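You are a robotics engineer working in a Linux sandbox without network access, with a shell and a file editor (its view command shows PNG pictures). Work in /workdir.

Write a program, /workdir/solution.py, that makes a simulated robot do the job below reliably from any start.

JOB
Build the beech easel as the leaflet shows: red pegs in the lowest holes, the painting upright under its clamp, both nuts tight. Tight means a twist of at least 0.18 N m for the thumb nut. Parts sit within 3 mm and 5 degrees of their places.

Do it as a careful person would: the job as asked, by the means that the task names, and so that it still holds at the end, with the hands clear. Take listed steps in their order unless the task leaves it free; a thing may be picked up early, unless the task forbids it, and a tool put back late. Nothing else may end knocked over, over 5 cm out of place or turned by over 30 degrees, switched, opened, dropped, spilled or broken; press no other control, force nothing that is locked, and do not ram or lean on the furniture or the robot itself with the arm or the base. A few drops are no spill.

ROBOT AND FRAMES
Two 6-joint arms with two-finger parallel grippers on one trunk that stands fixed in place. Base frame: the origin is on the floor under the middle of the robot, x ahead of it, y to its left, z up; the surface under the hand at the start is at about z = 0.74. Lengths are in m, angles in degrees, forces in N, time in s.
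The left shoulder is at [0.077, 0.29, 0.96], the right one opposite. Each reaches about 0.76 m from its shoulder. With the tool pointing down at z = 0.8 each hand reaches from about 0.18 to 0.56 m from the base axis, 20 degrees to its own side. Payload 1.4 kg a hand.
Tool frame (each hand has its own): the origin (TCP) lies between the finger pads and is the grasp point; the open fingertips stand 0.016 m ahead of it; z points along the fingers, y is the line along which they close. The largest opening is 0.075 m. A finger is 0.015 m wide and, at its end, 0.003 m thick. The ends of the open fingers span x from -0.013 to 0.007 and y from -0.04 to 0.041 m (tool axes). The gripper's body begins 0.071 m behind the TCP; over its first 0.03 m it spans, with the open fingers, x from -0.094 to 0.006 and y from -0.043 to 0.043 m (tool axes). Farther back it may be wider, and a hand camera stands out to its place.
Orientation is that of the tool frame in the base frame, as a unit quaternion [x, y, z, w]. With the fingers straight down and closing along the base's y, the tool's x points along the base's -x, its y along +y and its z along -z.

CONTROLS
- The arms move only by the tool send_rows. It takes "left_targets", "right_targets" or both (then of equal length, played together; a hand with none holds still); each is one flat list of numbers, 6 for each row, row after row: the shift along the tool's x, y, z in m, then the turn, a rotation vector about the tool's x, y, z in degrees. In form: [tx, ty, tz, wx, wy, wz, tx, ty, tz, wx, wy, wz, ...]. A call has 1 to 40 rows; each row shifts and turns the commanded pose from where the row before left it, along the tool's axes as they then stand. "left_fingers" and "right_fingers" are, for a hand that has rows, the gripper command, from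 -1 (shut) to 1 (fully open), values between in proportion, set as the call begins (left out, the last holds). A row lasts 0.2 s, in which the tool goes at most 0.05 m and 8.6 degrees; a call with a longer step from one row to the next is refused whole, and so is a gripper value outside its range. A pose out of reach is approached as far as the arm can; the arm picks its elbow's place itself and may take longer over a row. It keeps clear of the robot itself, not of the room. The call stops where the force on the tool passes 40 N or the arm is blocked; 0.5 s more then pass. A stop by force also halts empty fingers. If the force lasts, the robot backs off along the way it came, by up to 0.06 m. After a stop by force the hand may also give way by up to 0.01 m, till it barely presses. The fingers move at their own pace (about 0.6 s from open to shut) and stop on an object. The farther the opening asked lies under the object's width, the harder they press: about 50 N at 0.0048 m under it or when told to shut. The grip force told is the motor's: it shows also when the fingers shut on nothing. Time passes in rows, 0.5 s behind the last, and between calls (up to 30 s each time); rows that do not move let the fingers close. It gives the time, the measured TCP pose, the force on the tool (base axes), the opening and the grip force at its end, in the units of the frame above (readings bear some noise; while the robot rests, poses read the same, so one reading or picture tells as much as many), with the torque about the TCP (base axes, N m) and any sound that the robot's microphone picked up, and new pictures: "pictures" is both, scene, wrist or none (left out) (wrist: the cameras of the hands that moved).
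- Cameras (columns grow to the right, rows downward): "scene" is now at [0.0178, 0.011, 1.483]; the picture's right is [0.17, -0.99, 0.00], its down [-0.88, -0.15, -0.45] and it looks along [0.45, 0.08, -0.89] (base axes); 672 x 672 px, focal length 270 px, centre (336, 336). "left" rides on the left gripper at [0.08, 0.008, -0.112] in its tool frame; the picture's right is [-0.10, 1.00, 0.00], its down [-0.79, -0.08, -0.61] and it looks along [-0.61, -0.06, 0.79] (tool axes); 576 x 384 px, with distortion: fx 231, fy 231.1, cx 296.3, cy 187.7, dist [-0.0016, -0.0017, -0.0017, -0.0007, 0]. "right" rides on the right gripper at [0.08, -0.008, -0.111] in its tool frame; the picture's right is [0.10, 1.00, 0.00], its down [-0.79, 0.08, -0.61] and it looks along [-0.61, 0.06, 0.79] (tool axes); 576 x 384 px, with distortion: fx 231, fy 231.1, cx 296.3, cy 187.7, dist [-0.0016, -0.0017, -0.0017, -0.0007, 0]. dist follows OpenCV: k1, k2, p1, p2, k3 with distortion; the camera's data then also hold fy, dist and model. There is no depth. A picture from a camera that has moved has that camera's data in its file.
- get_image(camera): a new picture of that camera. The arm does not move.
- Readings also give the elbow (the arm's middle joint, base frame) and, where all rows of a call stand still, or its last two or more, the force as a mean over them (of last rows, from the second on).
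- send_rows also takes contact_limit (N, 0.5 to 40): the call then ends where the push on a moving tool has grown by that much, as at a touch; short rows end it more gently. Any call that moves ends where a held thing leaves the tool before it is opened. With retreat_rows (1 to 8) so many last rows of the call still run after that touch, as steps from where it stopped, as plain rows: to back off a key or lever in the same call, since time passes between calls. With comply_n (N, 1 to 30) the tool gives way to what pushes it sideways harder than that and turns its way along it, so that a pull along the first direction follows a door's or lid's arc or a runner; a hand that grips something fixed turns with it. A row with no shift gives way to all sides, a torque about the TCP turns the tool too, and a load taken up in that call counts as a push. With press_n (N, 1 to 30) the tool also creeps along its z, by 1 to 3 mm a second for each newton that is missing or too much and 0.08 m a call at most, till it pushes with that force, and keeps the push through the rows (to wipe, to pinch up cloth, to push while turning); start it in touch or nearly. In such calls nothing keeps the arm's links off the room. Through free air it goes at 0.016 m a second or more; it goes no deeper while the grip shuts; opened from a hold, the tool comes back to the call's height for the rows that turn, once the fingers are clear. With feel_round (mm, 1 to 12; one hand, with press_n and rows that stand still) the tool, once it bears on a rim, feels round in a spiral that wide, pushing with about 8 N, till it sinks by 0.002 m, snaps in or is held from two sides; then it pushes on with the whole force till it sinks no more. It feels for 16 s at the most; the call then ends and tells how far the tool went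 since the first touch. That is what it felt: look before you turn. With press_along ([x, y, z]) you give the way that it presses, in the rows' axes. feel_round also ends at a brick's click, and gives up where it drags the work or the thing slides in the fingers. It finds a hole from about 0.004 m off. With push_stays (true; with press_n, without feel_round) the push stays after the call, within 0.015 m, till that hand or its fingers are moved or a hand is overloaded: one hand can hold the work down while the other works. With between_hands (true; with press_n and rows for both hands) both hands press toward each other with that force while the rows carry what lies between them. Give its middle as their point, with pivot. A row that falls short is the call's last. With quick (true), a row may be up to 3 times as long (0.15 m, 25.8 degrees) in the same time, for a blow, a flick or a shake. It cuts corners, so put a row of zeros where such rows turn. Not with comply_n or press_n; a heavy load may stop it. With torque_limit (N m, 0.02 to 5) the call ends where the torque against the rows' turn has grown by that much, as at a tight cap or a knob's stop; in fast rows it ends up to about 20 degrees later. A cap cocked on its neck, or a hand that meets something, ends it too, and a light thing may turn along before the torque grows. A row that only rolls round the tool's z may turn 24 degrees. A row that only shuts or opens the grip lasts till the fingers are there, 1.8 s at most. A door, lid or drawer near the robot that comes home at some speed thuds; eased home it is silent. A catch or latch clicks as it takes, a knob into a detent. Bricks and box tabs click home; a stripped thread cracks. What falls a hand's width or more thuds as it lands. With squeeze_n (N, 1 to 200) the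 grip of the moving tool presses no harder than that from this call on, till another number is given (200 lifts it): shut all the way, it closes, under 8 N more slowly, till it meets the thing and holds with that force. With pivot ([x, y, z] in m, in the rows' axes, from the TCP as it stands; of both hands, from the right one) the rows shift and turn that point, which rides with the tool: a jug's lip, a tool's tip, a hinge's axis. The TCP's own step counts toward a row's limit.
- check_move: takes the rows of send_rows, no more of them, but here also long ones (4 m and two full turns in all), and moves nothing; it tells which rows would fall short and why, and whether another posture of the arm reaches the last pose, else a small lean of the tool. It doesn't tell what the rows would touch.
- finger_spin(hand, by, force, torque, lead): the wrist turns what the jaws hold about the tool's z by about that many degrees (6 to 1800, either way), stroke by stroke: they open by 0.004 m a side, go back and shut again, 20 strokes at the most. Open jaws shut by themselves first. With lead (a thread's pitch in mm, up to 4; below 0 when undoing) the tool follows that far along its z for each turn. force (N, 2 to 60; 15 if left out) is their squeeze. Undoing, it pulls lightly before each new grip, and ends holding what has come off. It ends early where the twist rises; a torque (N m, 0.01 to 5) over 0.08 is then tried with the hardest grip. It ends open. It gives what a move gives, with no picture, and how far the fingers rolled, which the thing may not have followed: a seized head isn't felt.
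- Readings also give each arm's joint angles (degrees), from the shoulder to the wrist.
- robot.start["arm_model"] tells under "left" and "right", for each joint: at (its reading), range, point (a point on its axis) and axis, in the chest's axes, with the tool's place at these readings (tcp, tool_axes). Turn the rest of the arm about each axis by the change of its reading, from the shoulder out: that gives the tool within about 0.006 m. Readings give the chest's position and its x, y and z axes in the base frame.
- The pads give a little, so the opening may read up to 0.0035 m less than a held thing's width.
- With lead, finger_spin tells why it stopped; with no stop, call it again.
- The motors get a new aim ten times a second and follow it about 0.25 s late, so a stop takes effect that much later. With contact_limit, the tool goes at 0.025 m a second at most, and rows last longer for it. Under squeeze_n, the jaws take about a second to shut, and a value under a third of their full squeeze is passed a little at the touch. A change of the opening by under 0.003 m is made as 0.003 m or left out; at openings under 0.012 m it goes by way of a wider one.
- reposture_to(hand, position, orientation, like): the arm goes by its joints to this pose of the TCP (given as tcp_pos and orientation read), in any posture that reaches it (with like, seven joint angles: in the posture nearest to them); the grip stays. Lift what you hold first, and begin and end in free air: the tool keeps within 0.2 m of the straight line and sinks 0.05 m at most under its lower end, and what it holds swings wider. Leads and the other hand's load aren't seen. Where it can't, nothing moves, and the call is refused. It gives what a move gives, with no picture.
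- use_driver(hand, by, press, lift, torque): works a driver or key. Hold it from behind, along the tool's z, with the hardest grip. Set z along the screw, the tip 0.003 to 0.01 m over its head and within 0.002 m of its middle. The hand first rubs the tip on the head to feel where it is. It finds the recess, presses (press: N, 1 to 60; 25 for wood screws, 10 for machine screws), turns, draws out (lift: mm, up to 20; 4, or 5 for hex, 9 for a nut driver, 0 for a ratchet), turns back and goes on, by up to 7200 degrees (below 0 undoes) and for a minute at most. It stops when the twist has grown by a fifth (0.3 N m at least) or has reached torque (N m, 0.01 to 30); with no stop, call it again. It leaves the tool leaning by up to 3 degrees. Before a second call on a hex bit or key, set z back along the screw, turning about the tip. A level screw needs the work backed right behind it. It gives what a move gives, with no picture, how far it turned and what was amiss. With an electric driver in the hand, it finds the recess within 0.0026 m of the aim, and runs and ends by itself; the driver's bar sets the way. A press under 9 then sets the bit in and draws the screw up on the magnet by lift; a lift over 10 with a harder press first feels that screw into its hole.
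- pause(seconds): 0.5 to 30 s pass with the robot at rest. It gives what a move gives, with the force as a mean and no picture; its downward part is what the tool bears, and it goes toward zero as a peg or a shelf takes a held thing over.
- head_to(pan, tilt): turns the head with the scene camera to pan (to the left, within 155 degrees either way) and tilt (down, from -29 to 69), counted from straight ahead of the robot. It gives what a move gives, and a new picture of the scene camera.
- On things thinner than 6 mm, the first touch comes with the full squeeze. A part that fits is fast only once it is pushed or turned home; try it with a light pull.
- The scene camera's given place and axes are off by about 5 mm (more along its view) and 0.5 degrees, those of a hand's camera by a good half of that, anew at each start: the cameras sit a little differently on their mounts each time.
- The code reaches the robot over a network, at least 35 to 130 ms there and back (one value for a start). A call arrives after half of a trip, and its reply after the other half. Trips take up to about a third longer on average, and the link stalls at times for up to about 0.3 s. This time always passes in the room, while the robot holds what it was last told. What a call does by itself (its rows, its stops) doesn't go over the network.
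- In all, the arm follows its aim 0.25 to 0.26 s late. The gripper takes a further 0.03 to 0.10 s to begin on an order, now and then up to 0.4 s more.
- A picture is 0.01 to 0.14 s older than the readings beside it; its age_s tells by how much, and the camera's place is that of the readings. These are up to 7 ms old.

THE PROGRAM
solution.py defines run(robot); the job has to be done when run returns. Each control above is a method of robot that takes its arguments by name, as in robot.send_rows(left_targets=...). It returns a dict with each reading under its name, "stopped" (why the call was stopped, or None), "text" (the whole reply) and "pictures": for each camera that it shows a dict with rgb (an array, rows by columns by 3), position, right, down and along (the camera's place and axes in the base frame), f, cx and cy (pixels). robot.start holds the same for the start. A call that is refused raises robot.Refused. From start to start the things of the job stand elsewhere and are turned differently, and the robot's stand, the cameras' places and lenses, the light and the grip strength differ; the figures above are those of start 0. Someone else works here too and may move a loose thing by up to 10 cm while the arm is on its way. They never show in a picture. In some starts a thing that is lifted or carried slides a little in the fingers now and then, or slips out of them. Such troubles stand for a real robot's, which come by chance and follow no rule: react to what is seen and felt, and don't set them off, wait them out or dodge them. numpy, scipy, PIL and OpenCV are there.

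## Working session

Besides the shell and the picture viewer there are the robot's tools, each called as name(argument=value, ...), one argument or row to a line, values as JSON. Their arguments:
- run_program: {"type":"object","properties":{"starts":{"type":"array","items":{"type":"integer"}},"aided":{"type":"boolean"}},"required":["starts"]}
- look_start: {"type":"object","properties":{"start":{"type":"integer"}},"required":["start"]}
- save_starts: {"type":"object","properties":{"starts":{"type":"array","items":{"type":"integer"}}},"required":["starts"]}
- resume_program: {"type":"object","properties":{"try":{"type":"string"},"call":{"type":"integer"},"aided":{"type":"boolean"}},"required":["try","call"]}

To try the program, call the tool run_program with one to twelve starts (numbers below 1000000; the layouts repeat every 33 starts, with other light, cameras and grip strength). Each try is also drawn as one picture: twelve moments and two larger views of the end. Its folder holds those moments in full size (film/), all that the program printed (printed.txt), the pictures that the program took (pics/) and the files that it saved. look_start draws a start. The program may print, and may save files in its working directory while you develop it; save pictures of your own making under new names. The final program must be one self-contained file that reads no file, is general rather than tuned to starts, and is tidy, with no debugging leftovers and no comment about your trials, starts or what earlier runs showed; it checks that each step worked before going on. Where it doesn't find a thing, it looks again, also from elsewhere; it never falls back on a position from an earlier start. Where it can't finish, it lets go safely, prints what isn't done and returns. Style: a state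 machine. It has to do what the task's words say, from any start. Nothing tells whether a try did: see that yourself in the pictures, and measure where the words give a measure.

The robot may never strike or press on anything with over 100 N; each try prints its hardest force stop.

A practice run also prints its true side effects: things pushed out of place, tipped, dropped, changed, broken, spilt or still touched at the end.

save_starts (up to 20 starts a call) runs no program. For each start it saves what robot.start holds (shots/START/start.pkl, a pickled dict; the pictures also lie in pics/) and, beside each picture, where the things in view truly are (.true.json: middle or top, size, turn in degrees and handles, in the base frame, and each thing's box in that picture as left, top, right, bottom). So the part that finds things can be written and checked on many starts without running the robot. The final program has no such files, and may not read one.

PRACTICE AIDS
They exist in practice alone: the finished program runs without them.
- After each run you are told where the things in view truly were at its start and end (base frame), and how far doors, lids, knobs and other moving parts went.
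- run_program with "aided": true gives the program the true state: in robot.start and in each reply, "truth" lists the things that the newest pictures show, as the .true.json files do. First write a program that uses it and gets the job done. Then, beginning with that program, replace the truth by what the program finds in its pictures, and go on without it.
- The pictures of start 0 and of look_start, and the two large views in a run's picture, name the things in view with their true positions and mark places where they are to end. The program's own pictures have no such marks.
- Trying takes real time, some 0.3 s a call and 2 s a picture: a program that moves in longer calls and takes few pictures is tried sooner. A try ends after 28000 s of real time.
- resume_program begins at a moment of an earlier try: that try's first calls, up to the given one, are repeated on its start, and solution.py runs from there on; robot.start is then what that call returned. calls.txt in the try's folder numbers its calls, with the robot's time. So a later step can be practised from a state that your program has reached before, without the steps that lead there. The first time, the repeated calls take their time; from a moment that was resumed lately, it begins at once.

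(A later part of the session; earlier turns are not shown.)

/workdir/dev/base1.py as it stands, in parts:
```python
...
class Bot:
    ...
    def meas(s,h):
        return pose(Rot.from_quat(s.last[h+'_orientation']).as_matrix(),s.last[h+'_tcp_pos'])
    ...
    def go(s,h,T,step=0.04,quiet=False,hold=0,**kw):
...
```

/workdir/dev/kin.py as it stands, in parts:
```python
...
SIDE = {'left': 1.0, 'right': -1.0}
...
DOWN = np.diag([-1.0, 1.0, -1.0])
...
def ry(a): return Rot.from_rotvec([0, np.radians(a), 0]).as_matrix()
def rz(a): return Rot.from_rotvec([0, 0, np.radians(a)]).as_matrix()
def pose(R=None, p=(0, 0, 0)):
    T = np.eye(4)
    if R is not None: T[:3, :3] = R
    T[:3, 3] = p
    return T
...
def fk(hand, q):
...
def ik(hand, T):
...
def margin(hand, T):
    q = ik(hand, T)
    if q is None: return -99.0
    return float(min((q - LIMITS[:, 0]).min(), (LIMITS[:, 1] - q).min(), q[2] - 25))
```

View /tmp/a.png

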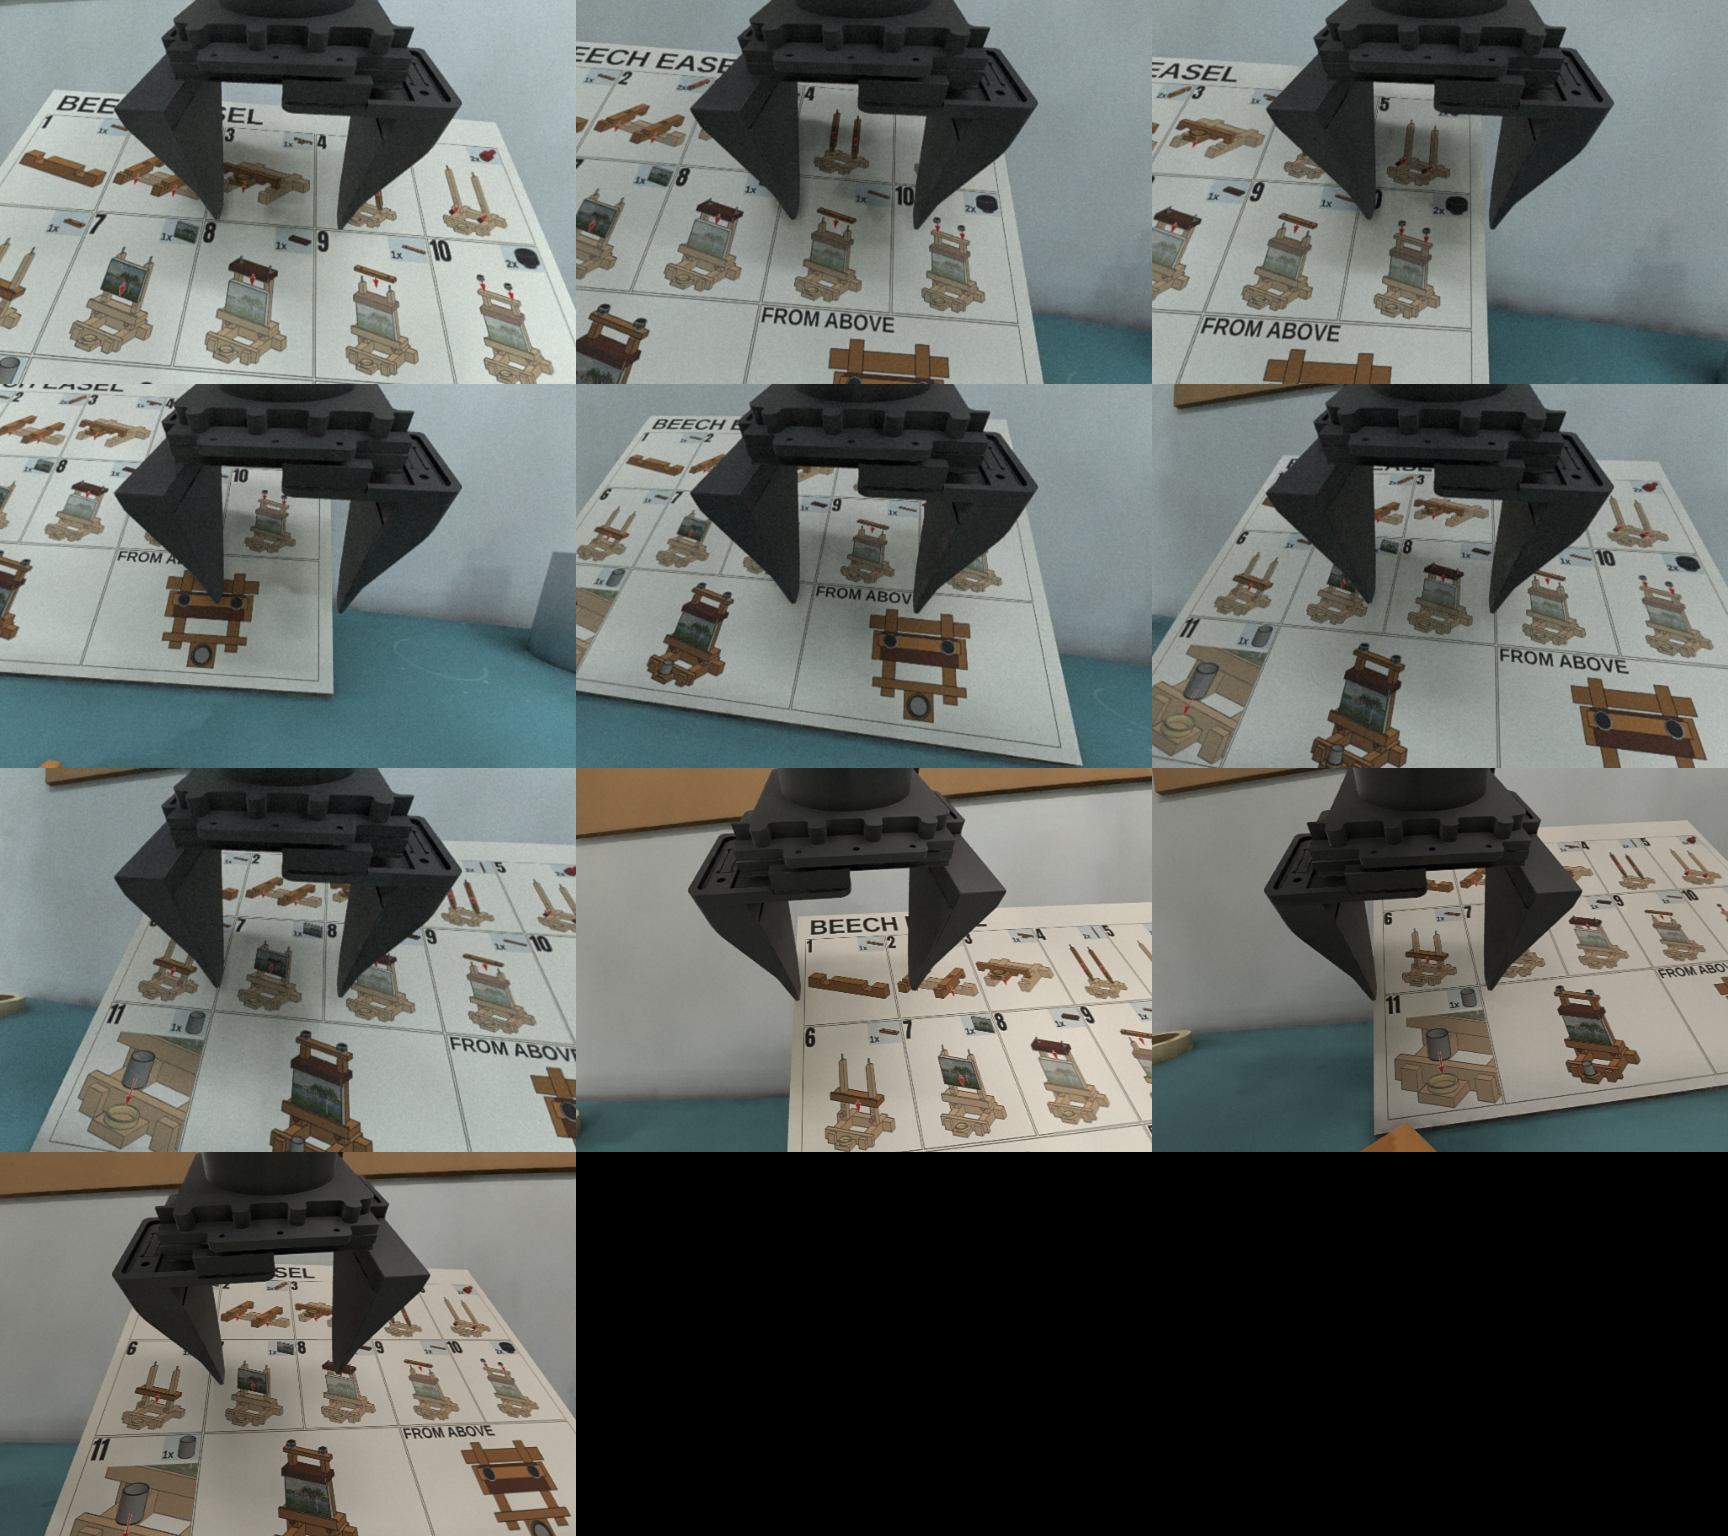

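```bash
cd /workdir; python3 - <<'EOF'
import cv2,numpy as np,glob
def L(n): return cv2.imread(f'runs/005_start1/pics/{n}.png')[::-1,::-1]
def C(n,x,y,w=110):
    im=L(n); im=cv2.copyMakeBorder(im,100,100,100,100,cv2.BORDER_CONSTANT)
    c=im[y-w//2+100:y+w//2+100,x-w//2+100:x+w//2+100]
    c=np.clip(c*(235/np.percentile(c,90)),0,255).astype(np.uint8)
    return cv2.resize(c,(400,400),interpolation=cv2.INTER_CUBIC)
t=[C('016_left',272,215),C('016_left',362,215,100),C('016_left',440,205,100),C('005_right',268,140,90),
C('003_right',478,195,100),C('016_left',285,330),C('016_left',395,320),C('003_right',245,310),
C('011_right',135,330,130),C('008_right',125,252,120),C('008_right',345,280,130),C('017_left',448,268,120)]
cv2.imwrite('/tmp/a.png',np.vstack([np.hstack(t[i:i+4]) for i in range(0,12,4)]))
EOF
```

```text
(no output)
```

View /tmp/a.png

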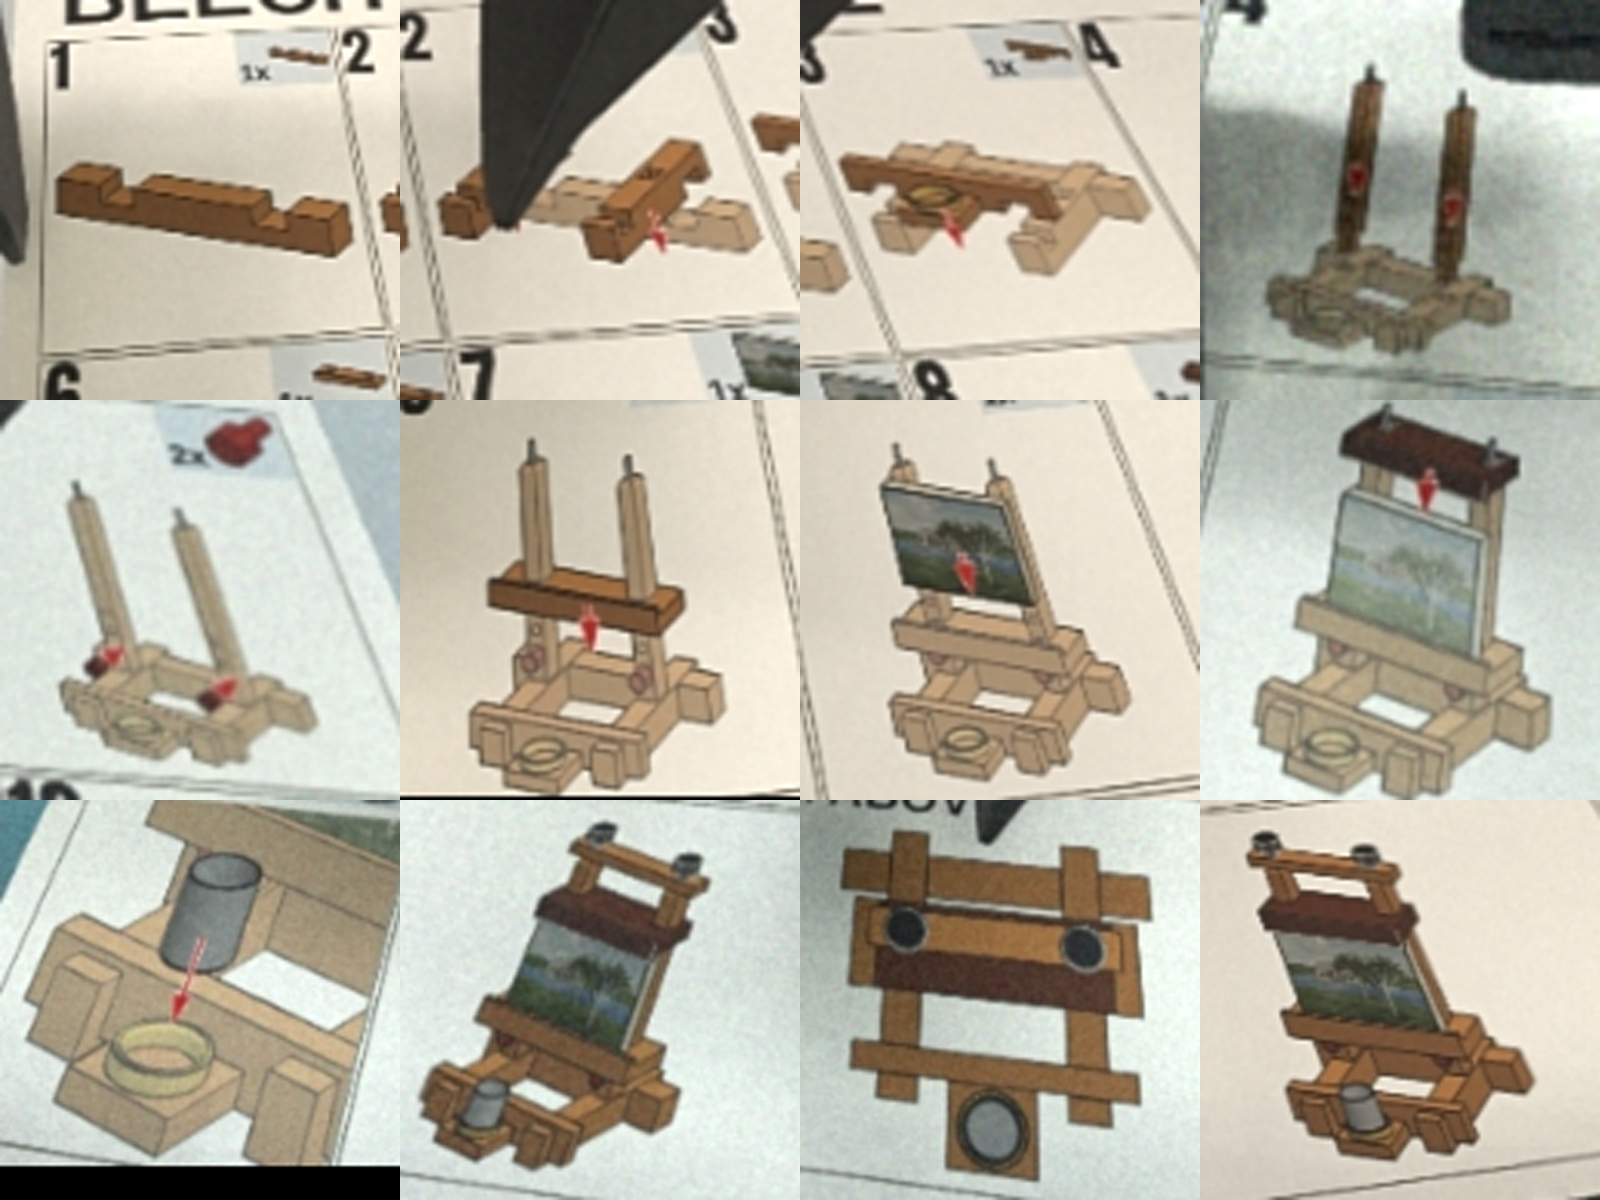

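```bash
cd /workdir; cat dev/kin.py dev/base1.py > solution.py; cat >> solution.py <<'EOF'
import pickle
def run(robot):
    b=Bot(robot); h='right'; log=[]
    def rd(): return np.array(b.last[h+'_joint angles'])[[0,1,3,4,5,6]]
    def goq(q,tag,**kw):
        t=time.time()
        b.go(h,fk(h,q)[-1],quiet=True,**kw)
        log.append(dict(tag=tag,cmd=np.array(q),q=rd(),qi=ik(h,b.meas(h)),t=b.last['time_s'],f=b.last[h+'_wrist_force'],tq=b.last[h+'_wrist_torque'],real=time.time()-t))
    for name,T in (('a',pose(DOWN,[0.38,-0.1,0.86])),('b',pose(ry(-30)@DOWN,[0.45,-0.15,1.0]))):
        q0=ik(h,T)
        goq(q0,name+'0')
        for k in range(2):
            b.last=robot.pause(seconds=3); log.append(dict(tag='pause',cmd=q0,q=rd(),qi=ik(h,b.meas(h)),t=b.last['time_s'],f=b.last[h+'_wrist_force'],tq=b.last[h+'_wrist_torque'],real=0))
        sg=np.array([1,1,-1,1,1,1])
        for a in list(np.arange(0,4.1,0.4))+list(np.arange(3.6,-4.1,-0.4))+list(np.arange(-3.6,4.1,0.4)):
            goq(q0+a*sg,name+'tri')
        for a in (-4,4,-3,3,-2.5,2.5,-2,2,-1.5,1.5,0):
            goq(q0+a*sg,name+'jump')
    pickle.dump(log,open('log.pkl','wb'))
EOF
```

```text
(no output)
```

run_program(
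  starts=[0,1],
)

```text
start 0: the program ran to its end; ended at 116 s after 130 calls; force stops 0; side effects: none; picture: runs/006_start0/film.png
truly, at the start (base frame, m): easel sill middle [0.465, -0.088, 0.754], turned 79.0 degrees; easel foot middle [0.364, 0.382, 0.754], turned -140.0 degrees; easel foot middle [0.373, -0.097, 0.754], turned -171.0 degrees; dipper rail middle [0.264, -0.058, 0.754], turned -69.0 degrees; dipper cup middle [0.3, -0.282, 0.757], turned -91.0 degrees; easel upright middle [0.495, 0.245, 0.752], turned -91.0 degrees; ledge peg middle [0.3, 0.157, 0.748], turned -100.0 degrees; easel upright middle [0.496, 0.285, 0.752], turned -90.0 degrees; ledge peg middle [0.343, 0.198, 0.748], turned -107.0 degrees; easel ledge middle [0.613, -0.152, 0.751], turned 174.0 degrees; small canvas painting middle [0.595, 0.383, 0.79], turned -51.0 degrees; canvas clamp middle [0.425, -0.281, 0.751], turned -1.0 degrees; head rail middle [0.471, 0.126, 0.746], turned 130.0 degrees; thumb nut middle [0.552, -0.073, 0.749], turned -55.0 degrees; thumb nut middle [0.545, -0.253, 0.749], turned -137.0 degrees
truly, at the end (base frame, m): easel sill middle [0.465, -0.088, 0.754], turned 79.0 degrees; easel foot middle [0.364, 0.382, 0.754], turned -140.0 degrees; easel foot middle [0.373, -0.097, 0.754], turned -171.0 degrees; dipper rail middle [0.264, -0.058, 0.754], turned -69.0 degrees; dipper cup middle [0.3, -0.282, 0.757], turned -91.0 degrees; easel upright middle [0.495, 0.245, 0.752], turned -91.0 degrees; ledge peg middle [0.3, 0.157, 0.748], turned -100.0 degrees; easel upright middle [0.496, 0.285, 0.752], turned -90.0 degrees; ledge peg middle [0.343, 0.198, 0.748], turned -107.0 degrees; easel ledge middle [0.613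, -0.152, 0.751], turned 174.0 degrees; small canvas painting middle [0.595, 0.383, 0.79], turned -51.0 degrees; canvas clamp middle [0.425, -0.281, 0.751], turned -1.0 degrees; head rail middle [0.471, 0.126, 0.746], turned 130.0 degrees; thumb nut middle [0.552, -0.073, 0.749], turned -55.0 degrees; thumb nut middle [0.545, -0.253, 0.749], turned -137.0 degrees; leaflet middle [0.819, 0.03, 0.873], turned -90.0 degrees

start 1: the program ran to its end; ended at 122 s after 130 calls; force stops 0; side effects: none; picture: runs/006_start1/film.png
truly, at the start (base frame, m): easel sill middle [0.465, 0.065, 0.754], turned 43.0 degrees; easel foot middle [0.406, 0.19, 0.754], turned -100.0 degrees; easel foot middle [0.389, -0.092, 0.754], turned -63.0 degrees; dipper rail middle [0.191, 0.054, 0.754], turned -76.0 degrees; dipper cup middle [0.293, -0.179, 0.757], turned 167.0 degrees; easel upright middle [0.411, 0.25, 0.752], turned -90.0 degrees; ledge peg middle [0.278, 0.145, 0.748], turned -90.0 degrees; easel upright middle [0.396, 0.285, 0.752], turned -90.0 degrees; ledge peg middle [0.212, 0.226, 0.748], turned -68.0 degrees; easel ledge middle [0.452, -0.194, 0.751], turned -176.0 degrees; small canvas painting middle [0.476, 0.45, 0.79], turned -14.0 degrees; canvas clamp middle [0.436, -0.335, 0.751], turned 136.0 degrees; head rail middle [0.455, 0.391, 0.746], turned 4.0 degrees; thumb nut middle [0.259, -0.381, 0.749], turned 100.0 degrees; thumb nut middle [0.303, 0.087, 0.749], turned 176.0 degrees; leaflet middle [0.691, -0.045, 0.873], turned -82.0 degrees
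truly, at the end (base frame, m): easel sill middle [0.465, 0.065, 0.754], turned 43.0 degrees; easel foot middle [0.406, 0.19, 0.754], turned -100.0 degrees; easel foot middle [0.389, -0.092, 0.754], turned -63.0 degrees; dipper rail middle [0.191, 0.054, 0.754], turned -76.0 degrees; dipper cup middle [0.293, -0.179, 0.757], turned 167.0 degrees; easel upright middle [0.411, 0.25, 0.752], turned -90.0 degrees; ledge peg middle [0.278, 0.145, 0.748], turned -90.0 degrees; easel upright middle [0.396, 0.285, 0.752], turned -90.0 degrees; ledge peg middle [0.212, 0.226, 0.748], turned -68.0 degrees; easel ledge middle [0.452, -0.194, 0.751], turned -176.0 degrees; small canvas painting middle [0.476, 0.45, 0.79], turned -14.0 degrees; canvas clamp middle [0.436, -0.335, 0.751], turned 136.0 degrees; head rail middle [0.455, 0.391, 0.746], turned 4.0 degrees; thumb nut middle [0.259, -0.381, 0.749], turned 100.0 degrees; thumb nut middle [0.303, 0.087, 0.749], turned 176.0 degrees; leaflet middle [0.691, -0.045, 0.873], turned -82.0 degrees
```

```bash
cd /workdir; python3 -c "import matplotlib; print(matplotlib.__version__)"; python3 -c "import numba" ; which gcc g++ cc; python3 - <<'EOF'
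import pickle,numpy as np
np.set_printoptions(precision=2,suppress=True,linewidth=160)
for s in (0,):
  log=pickle.load(open(f'runs/006_start{s}/log.pkl','rb'))
  print(np.mean([l['real'] for l in log]))
  for i,l in enumerate(log[:65]):
    print(l['tag'],'%.1f'%l['t'],(l['cmd']-log[0]['cmd'])[0].round(1),l['qi']-log[0]['cmd'],l['qi']-l['cmd'])
EOF
```

```text
0.5075720621989324
a0 1.4 0.0 [ 0.39 -0.98  1.57  0.76 -0.63  0.73] [ 0.39 -0.98  1.57  0.76 -0.63  0.73]
pause 5.0 0.0 [ 0.35 -0.91  1.14  0.46 -0.65  0.69] [ 0.35 -0.91  1.14  0.46 -0.65  0.69]
pause 8.5 0.0 [ 0.32 -0.89  1.13  0.35 -0.59  0.66] [ 0.32 -0.89  1.13  0.35 -0.59  0.66]
atri 9.3 0.0 [ 0.26 -0.94  1.19  0.29 -0.69  0.6 ] [ 0.26 -0.94  1.19  0.29 -0.69  0.6 ]
atri 10.2 0.4 [ 0.4  -0.85  0.81  0.37 -0.58  0.63] [ 0.   -1.25  1.21 -0.03 -0.98  0.23]
atri 11.0 0.8 [ 0.65 -0.18 -0.11  0.59 -0.17  0.65] [-0.15 -0.98  0.69 -0.21 -0.97 -0.15]
atri 11.7 1.2 [ 0.69 -0.07 -0.12  0.61  0.03  0.69] [-0.51 -1.27  1.08 -0.59 -1.17 -0.51]
atri 12.5 1.6 [ 1.19  0.49 -0.74  0.84  0.58  0.96] [-0.41 -1.11  0.86 -0.76 -1.02 -0.64]
atri 13.3 2.0 [ 1.53  0.54 -0.73  1.03  0.97  1.19] [-0.47 -1.46  1.27 -0.97 -1.03 -0.81]
atri 14.1 2.4 [ 1.59  0.73 -0.9   1.22  1.11  1.37] [-0.81 -1.67  1.5  -1.18 -1.29 -1.03]
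atri 14.9 2.8 [ 2.04  1.3  -1.36  1.61  1.48  1.6 ] [-0.76 -1.5   1.44 -1.19 -1.32 -1.2 ]
atri 15.7 3.2 [ 2.65  1.33 -1.36  1.69  2.08  2.22] [-0.55 -1.87  1.84 -1.51 -1.12 -0.98]
atri 16.4 3.6 [ 3.06  1.96 -2.23  2.45  2.42  2.99] [-0.54 -1.64  1.37 -1.15 -1.18 -0.61]
atri 17.2 4.0 [ 3.33  2.59 -2.9   3.1   2.72  3.28] [-0.67 -1.41  1.1  -0.9  -1.28 -0.72]
atri 18.0 3.6 [ 3.3   2.59 -2.89  3.09  2.72  3.25] [-0.3  -1.01  0.71 -0.51 -0.88 -0.35]
atri 18.8 3.2 [ 3.11  2.56 -2.88  3.04  2.63  3.18] [-0.09 -0.64  0.32 -0.16 -0.57 -0.02]
atri 19.5 2.8 [ 3.01  2.56 -2.96  2.96  2.6   3.18] [ 0.21 -0.24 -0.16  0.16 -0.2   0.38]
atri 20.3 2.4 [ 2.97  2.6  -3.03  2.98  2.59  3.14] [ 0.57  0.2  -0.63  0.58  0.19  0.74]
atri 21.1 2.0 [ 2.75  2.63 -3.    2.92  2.6   2.92] [ 0.75  0.63 -1.    0.92  0.6   0.92]
atri 21.9 1.6 [ 2.22  2.47 -2.35  2.5   2.57  2.27] [ 0.62  0.87 -0.75  0.9   0.97  0.67]
atri 22.7 1.2 [ 1.81  2.53 -2.37  2.48  2.43  2.09] [ 0.61  1.33 -1.17  1.28  1.23  0.89]
atri 23.4 0.8 [ 1.37  2.48 -2.02  2.03  2.    1.41] [ 0.57  1.68 -1.22  1.23  1.2   0.61]
atri 24.2 0.4 [ 1.07  2.37 -1.04  1.28  1.54  1.33] [ 0.67  1.97 -0.64  0.88  1.14  0.93]
atri 25.0 0.0 [ 0.68  1.94 -0.78  0.86  1.23  0.93] [ 0.68  1.94 -0.78  0.86  1.23  0.93]
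atri 25.8 -0.4 [ 0.19  1.84 -0.73  0.62  0.75  0.32] [ 0.59  2.24 -1.13  1.02  1.15  0.72]
atri 26.5 -0.8 [-0.18  1.39 -0.52  0.43  0.47 -0.06] [ 0.62  2.19 -1.32  1.23  1.27  0.74]
atri 27.3 -1.2 [-0.71  0.6   0.71 -0.34 -0.13 -0.36] [ 0.49  1.8  -0.49  0.86  1.07  0.84]
atri 28.1 -1.6 [-0.84  0.63  0.59 -0.56 -0.22 -0.62] [ 0.76  2.23 -1.01  1.04  1.38  0.98]
atri 28.9 -2.0 [-1.47  0.15  0.89 -1.05 -0.77 -1.12] [ 0.53  2.15 -1.11  0.95  1.23  0.88]
atri 29.6 -2.4 [-1.87 -0.02  1.27 -1.52 -1.28 -1.76] [ 0.53  2.38 -1.13  0.88  1.12  0.64]
atri 30.4 -2.8 [-2.07 -0.63  1.82 -1.86 -1.59 -1.83] [ 0.73  2.17 -0.98  0.94  1.21  0.97]
atri 31.2 -3.2 [-2.45 -0.96  1.87 -1.92 -1.8  -2.43] [ 0.75  2.24 -1.33  1.28  1.4   0.77]
atri 32.0 -3.6 [-2.85 -1.33  2.35 -2.48 -2.22 -2.6 ] [ 0.75  2.27 -1.25  1.12  1.38  1.  ]
atri 32.8 -4.0 [-3.22 -1.68  2.64 -2.77 -2.7  -3.17] [ 0.78  2.32 -1.36  1.23  1.3   0.83]
atri 33.5 -3.6 [-3.2  -1.67  2.69 -2.81 -2.69 -3.15] [ 0.4   1.93 -0.91  0.79  0.91  0.45]
atri 34.3 -3.2 [-3.12 -1.65  2.76 -2.76 -2.64 -3.19] [ 0.08  1.55 -0.44  0.44  0.56  0.01]
atri 35.1 -2.8 [-2.86 -1.65  2.83 -2.84 -2.64 -3.17] [-0.06  1.15  0.03 -0.04  0.16 -0.37]
atri 35.9 -2.4 [-2.77 -1.62  2.78 -2.77 -2.53 -3.08] [-0.37  0.78  0.38 -0.37 -0.13 -0.68]
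atri 36.7 -2.0 [-2.3  -1.69  2.89 -2.78 -2.41 -2.38] [-0.3   0.31  0.89 -0.78 -0.41 -0.38]
atri 37.5 -1.6 [-2.04 -1.68  2.88 -2.79 -2.41 -2.24] [-0.44 -0.08  1.28 -1.19 -0.81 -0.64]
atri 38.2 -1.2 [-1.64 -1.61  2.51 -2.35 -2.35 -2.06] [-0.44 -0.41  1.31 -1.15 -1.15 -0.86]
atri 39.0 -0.8 [-1.36 -1.6   2.35 -2.02 -1.93 -1.45] [-0.56 -0.8   1.55 -1.22 -1.13 -0.65]
atri 39.8 -0.4 [-0.93 -1.5   1.13 -1.21 -1.5  -0.91] [-0.53 -1.1   0.73 -0.81 -1.1  -0.51]
atri 40.6 0.0 [-0.32 -1.4   1.09 -0.81 -1.09 -0.54] [-0.32 -1.4   1.09 -0.81 -1.09 -0.54]
atri 41.4 0.4 [-0.06 -0.77  0.6  -0.58 -0.64 -0.4 ] [-0.46 -1.17  1.   -0.98 -1.04 -0.8 ]
atri 42.1 0.8 [ 0.12 -0.67  0.52 -0.37 -0.49 -0.22] [-0.68 -1.47  1.32 -1.17 -1.29 -1.02]
atri 42.9 1.2 [ 0.66 -0.15 -0.16  0.21  0.06  0.2 ] [-0.54 -1.35  1.04 -0.99 -1.14 -1.  ]
atri 43.7 1.6 [ 1.05  0.26 -0.52  0.59  0.34  0.83] [-0.55 -1.34  1.08 -1.01 -1.26 -0.77]
atri 44.5 2.0 [ 1.41  0.79 -1.22  1.31  0.82  1.19] [-0.59 -1.21  0.78 -0.69 -1.18 -0.81]
atri 45.2 2.4 [ 1.89  1.37 -1.7   1.75  1.29  1.57] [-0.51 -1.03  0.7  -0.65 -1.11 -0.83]
atri 46.0 2.8 [ 2.36  1.59 -1.97  2.01  1.83  1.93] [-0.44 -1.21  0.83 -0.79 -0.97 -0.87]
atri 46.8 3.2 [ 2.67  1.86 -2.07  2.29  2.09  2.48] [-0.53 -1.34  1.13 -0.91 -1.11 -0.72]
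atri 47.6 3.6 [ 2.9   1.98 -2.15  2.38  2.27  2.83] [-0.7  -1.62  1.45 -1.22 -1.33 -0.77]
atri 48.4 4.0 [ 3.3   2.59 -2.85  2.91  2.53  3.02] [-0.7  -1.41  1.15 -1.09 -1.47 -0.98]
ajump 49.3 -4.0 [-3.92 -2.57  3.17 -2.57 -1.99 -2.74] [ 0.08  1.43 -0.83  1.43  2.01  1.26]
ajump 50.4 4.0 [ 3.8   2.63 -2.69  2.12  2.23  2.35] [-0.2  -1.37  1.31 -1.88 -1.77 -1.65]
ajump 51.4 -3.0 [-2.79 -1.2   2.14 -1.55 -0.97 -1.63] [ 0.21  1.8  -0.86  1.45  2.03  1.37]
ajump 52.3 3.0 [ 2.71  1.71 -1.71  1.18  1.3   1.57] [-0.29 -1.29  1.29 -1.82 -1.7  -1.43]
ajump 53.2 -2.5 [-2.37  0.03  1.   -1.14 -0.72 -1.33] [ 0.13  2.53 -1.5   1.36  1.78  1.17]
ajump 54.1 2.5 [ 2.37  1.19 -1.6   1.09  0.93  1.23] [-0.13 -1.31  0.9  -1.41 -1.57 -1.27]
ajump 54.9 -2.0 [-1.68  0.67  0.55 -0.25 -0.12 -0.76] [ 0.32  2.67 -1.45  1.75  1.88  1.24]
ajump 55.6 2.0 [ 1.86  0.48 -0.8   0.41  0.61  0.83] [-0.14 -1.52  1.2  -1.59 -1.39 -1.17]
ajump 56.4 -1.5 [-1.13  0.39  0.48 -0.4   0.14 -0.44] [ 0.37  1.89 -1.02  1.1   1.64  1.06]
ajump 57.2 1.5 [ 1.25  0.47 -0.79  0.44  0.2   0.45] [-0.25 -1.03  0.71 -1.06 -1.3  -1.05]
ajump 58.0 0.0 [ 0.72  0.41 -0.79  0.49  0.2   0.6 ] [ 0.72  0.41 -0.79  0.49  0.2   0.6 ]Traceback (most recent call last):
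  File "<string>", line 1, in <module>
    import matplotlib; print(matplotlib.__version__)
    ^^^^^^^^^^^^^^^^^
ModuleNotFoundError: No module named 'matplotlib'
Traceback (most recent call last):
  File "<string>", line 1, in <module>
    import numba
ModuleNotFoundError: No module named 'numba'
which: no gcc in (/usr/local/sbin:/usr/local/bin:/usr/sbin:/usr/bin:/sbin:/bin)
which: no g++ in (/usr/local/sbin:/usr/local/bin:/usr/sbin:/usr/bin:/sbin:/bin)
which: no cc in (/usr/local/sbin:/usr/local/bin:/usr/sbin:/usr/bin:/sbin:/bin)
```

```bash
cd /workdir; cat dev/kin.py dev/base1.py > solution.py; cat >> solution.py <<'EOF'
import pickle
def run(robot):
    b=Bot(robot); log=[]
    things=robot.start['truth']
    park={'left':pose(rz(30)@DOWN,[0.25,0.5,1.0]),'right':pose(rz(-30)@DOWN,[0.25,-0.5,1.0])}
    b.go('left',park['left'])
    for h in ('right','left'):
        for t in things:
            c=np.array(t['centre'])
            if (c[1]>0)!=(h=='left') or t['name']=='leaflet': continue
            n=0
            az=np.degrees(np.arctan2(c[1]-0.3*SIDE[h],c[0]-0.06))
            for dy,tilt in ((-75,10),(0,0),(0,30),(75,10)):
                R=rz(az+dy)@ry(-tilt)@DOWN
                p=c+R@np.array([-0.035,0,-0.045]); 
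                p[2]=max(p[2],0.815 if tilt<20 else 0.83)
                if h=='left' and np.hypot(p[0]-0.595,p[1]-0.383)<0.2: p[2]=0.89
                T=pose(R,p)
                if margin(h,T)<3: continue
                up=b.cmd[h].copy(); 
                if n==0:
                    up[2,3]=max(up[2,3],0.9); b.go(h,up,quiet=True)
                    up=T.copy(); up[2,3]=0.9; b.go(h,up,quiet=True)
                r=b.go(h,T,pictures='wrist',quiet=True); n+=1
                log.append(dict(name=t['name'],c=c,hand=h,pic=r['pictures'][h],T=b.meas(h),cmd=T))
        up=b.cmd[h].copy(); up[2,3]=0.92; b.go(h,up,quiet=True)
        b.go(h,park[h])
    pickle.dump(log,open('log.pkl','wb'))
    print(len(log))
EOF
```

```text
(no output)
```

run_program(
  starts=[0],
  aided=true,
)

```text
start 0: the program ran to its end; ended at 156 s after 80 calls; force stops 0; side effects: none; picture: runs/007_start0/film.png
truly, at the start (base frame, m): easel sill middle [0.465, -0.088, 0.754], turned 79.0 degrees; easel foot middle [0.364, 0.382, 0.754], turned -140.0 degrees; easel foot middle [0.373, -0.097, 0.754], turned -171.0 degrees; dipper rail middle [0.264, -0.058, 0.754], turned -69.0 degrees; dipper cup middle [0.3, -0.282, 0.757], turned -91.0 degrees; easel upright middle [0.495, 0.245, 0.752], turned -91.0 degrees; ledge peg middle [0.3, 0.157, 0.748], turned -100.0 degrees; easel upright middle [0.496, 0.285, 0.752], turned -90.0 degrees; ledge peg middle [0.343, 0.198, 0.748], turned -107.0 degrees; easel ledge middle [0.613, -0.152, 0.751], turned 174.0 degrees; small canvas painting middle [0.595, 0.383, 0.79], turned -51.0 degrees; canvas clamp middle [0.425, -0.281, 0.751], turned -1.0 degrees; head rail middle [0.471, 0.126, 0.746], turned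 130.0 degrees; thumb nut middle [0.552, -0.073, 0.749], turned -55.0 degrees; thumb nut middle [0.545, -0.253, 0.749], turned -137.0 degrees
truly, at the end (base frame, m): easel sill middle [0.465, -0.088, 0.754], turned 79.0 degrees; easel foot middle [0.364, 0.382, 0.754], turned -140.0 degrees; easel foot middle [0.373, -0.097, 0.754], turned -171.0 degrees; dipper rail middle [0.264, -0.058, 0.754], turned -69.0 degrees; dipper cup middle [0.3, -0.282, 0.757], turned -91.0 degrees; easel upright middle [0.495, 0.245, 0.752], turned -91.0 degrees; ledge peg middle [0.3, 0.157, 0.748], turned -100.0 degrees; easel upright middle [0.496, 0.285, 0.752], turned -90.0 degrees; ledge peg middle [0.343, 0.198, 0.748], turned -107.0 degrees; easel ledge middle [0.613, -0.152, 0.751], turned 174.0 degrees; small canvas painting middle [0.595, 0.383, 0.79], turned -51.0 degrees; head rail middle [0.471, 0.126, 0.746], turned 130.0 degrees; thumb nut middle [0.552, -0.073, 0.749], turned -55.0 degrees; leaflet middle [0.819, 0.03, 0.873], turned -90.0 degrees
left go [0.25 0.5  1.  ] err [-0.1 -1.8 -0.7] [ 1.3 -0.8  1. ] None dq [ 0.3 -1.7  1.9 -1.8  0.4  1.3] [-2.4, -2.4, -2.1] []
unreachable right [ 0.5494 -0.2267  0.92  ] -99.0
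right go [ 0.25 -0.5   1.  ] err [153.2 509.  -35.2] [  5.4 -10.5 151.2] None dq [ 88.8  35.2 -45.2   5.4  -7.5 -62.4] [-4.4, -4.3, -2.4] ['right hand out of reach, approached as far as the arm can: row 8 (row 8: joint 4 at its end (1 is at the shoulder); short by 0.006 m and 1.0 degrees)']
left go [0.25 0.5  1.  ] err [ -37.1 -138.7   22.5] [ 4.8 -4.1 62.5] None dq [ 13.6 -31.9  22.6   5.5   4.7  76.1] [0.8, -0.2, 1.4] ['left hand out of reach, approached as far as the arm can: row 7 (row 7: joint 4 at its end (1 is at the shoulder); short by 0.011 m and 1.0 degrees)']
46
```

```bash
cd /workdir; python3 - <<'EOF'
import pickle,numpy as np,cv2
log=pickle.load(open('runs/007_start0/log.pkl','rb'))
ims=[]
for i,l in enumerate(log):
    im=l['pic']['rgb'][:240,:,::-1].copy()
    cv2.putText(im,f"{i} {l['name']}",(3,14),0,0.5,(255,255,255))
    ims.append(im)
ims+=[ims[0]*0]*2
for k in range(3):
    t=ims[k*18:k*18+18]
    cv2.imwrite(f'/tmp/a{k}.png',np.vstack([np.hstack(t[i:i+3]) for i in range(0,len(t),3)]))
EOF
```

```text
(no output)
```

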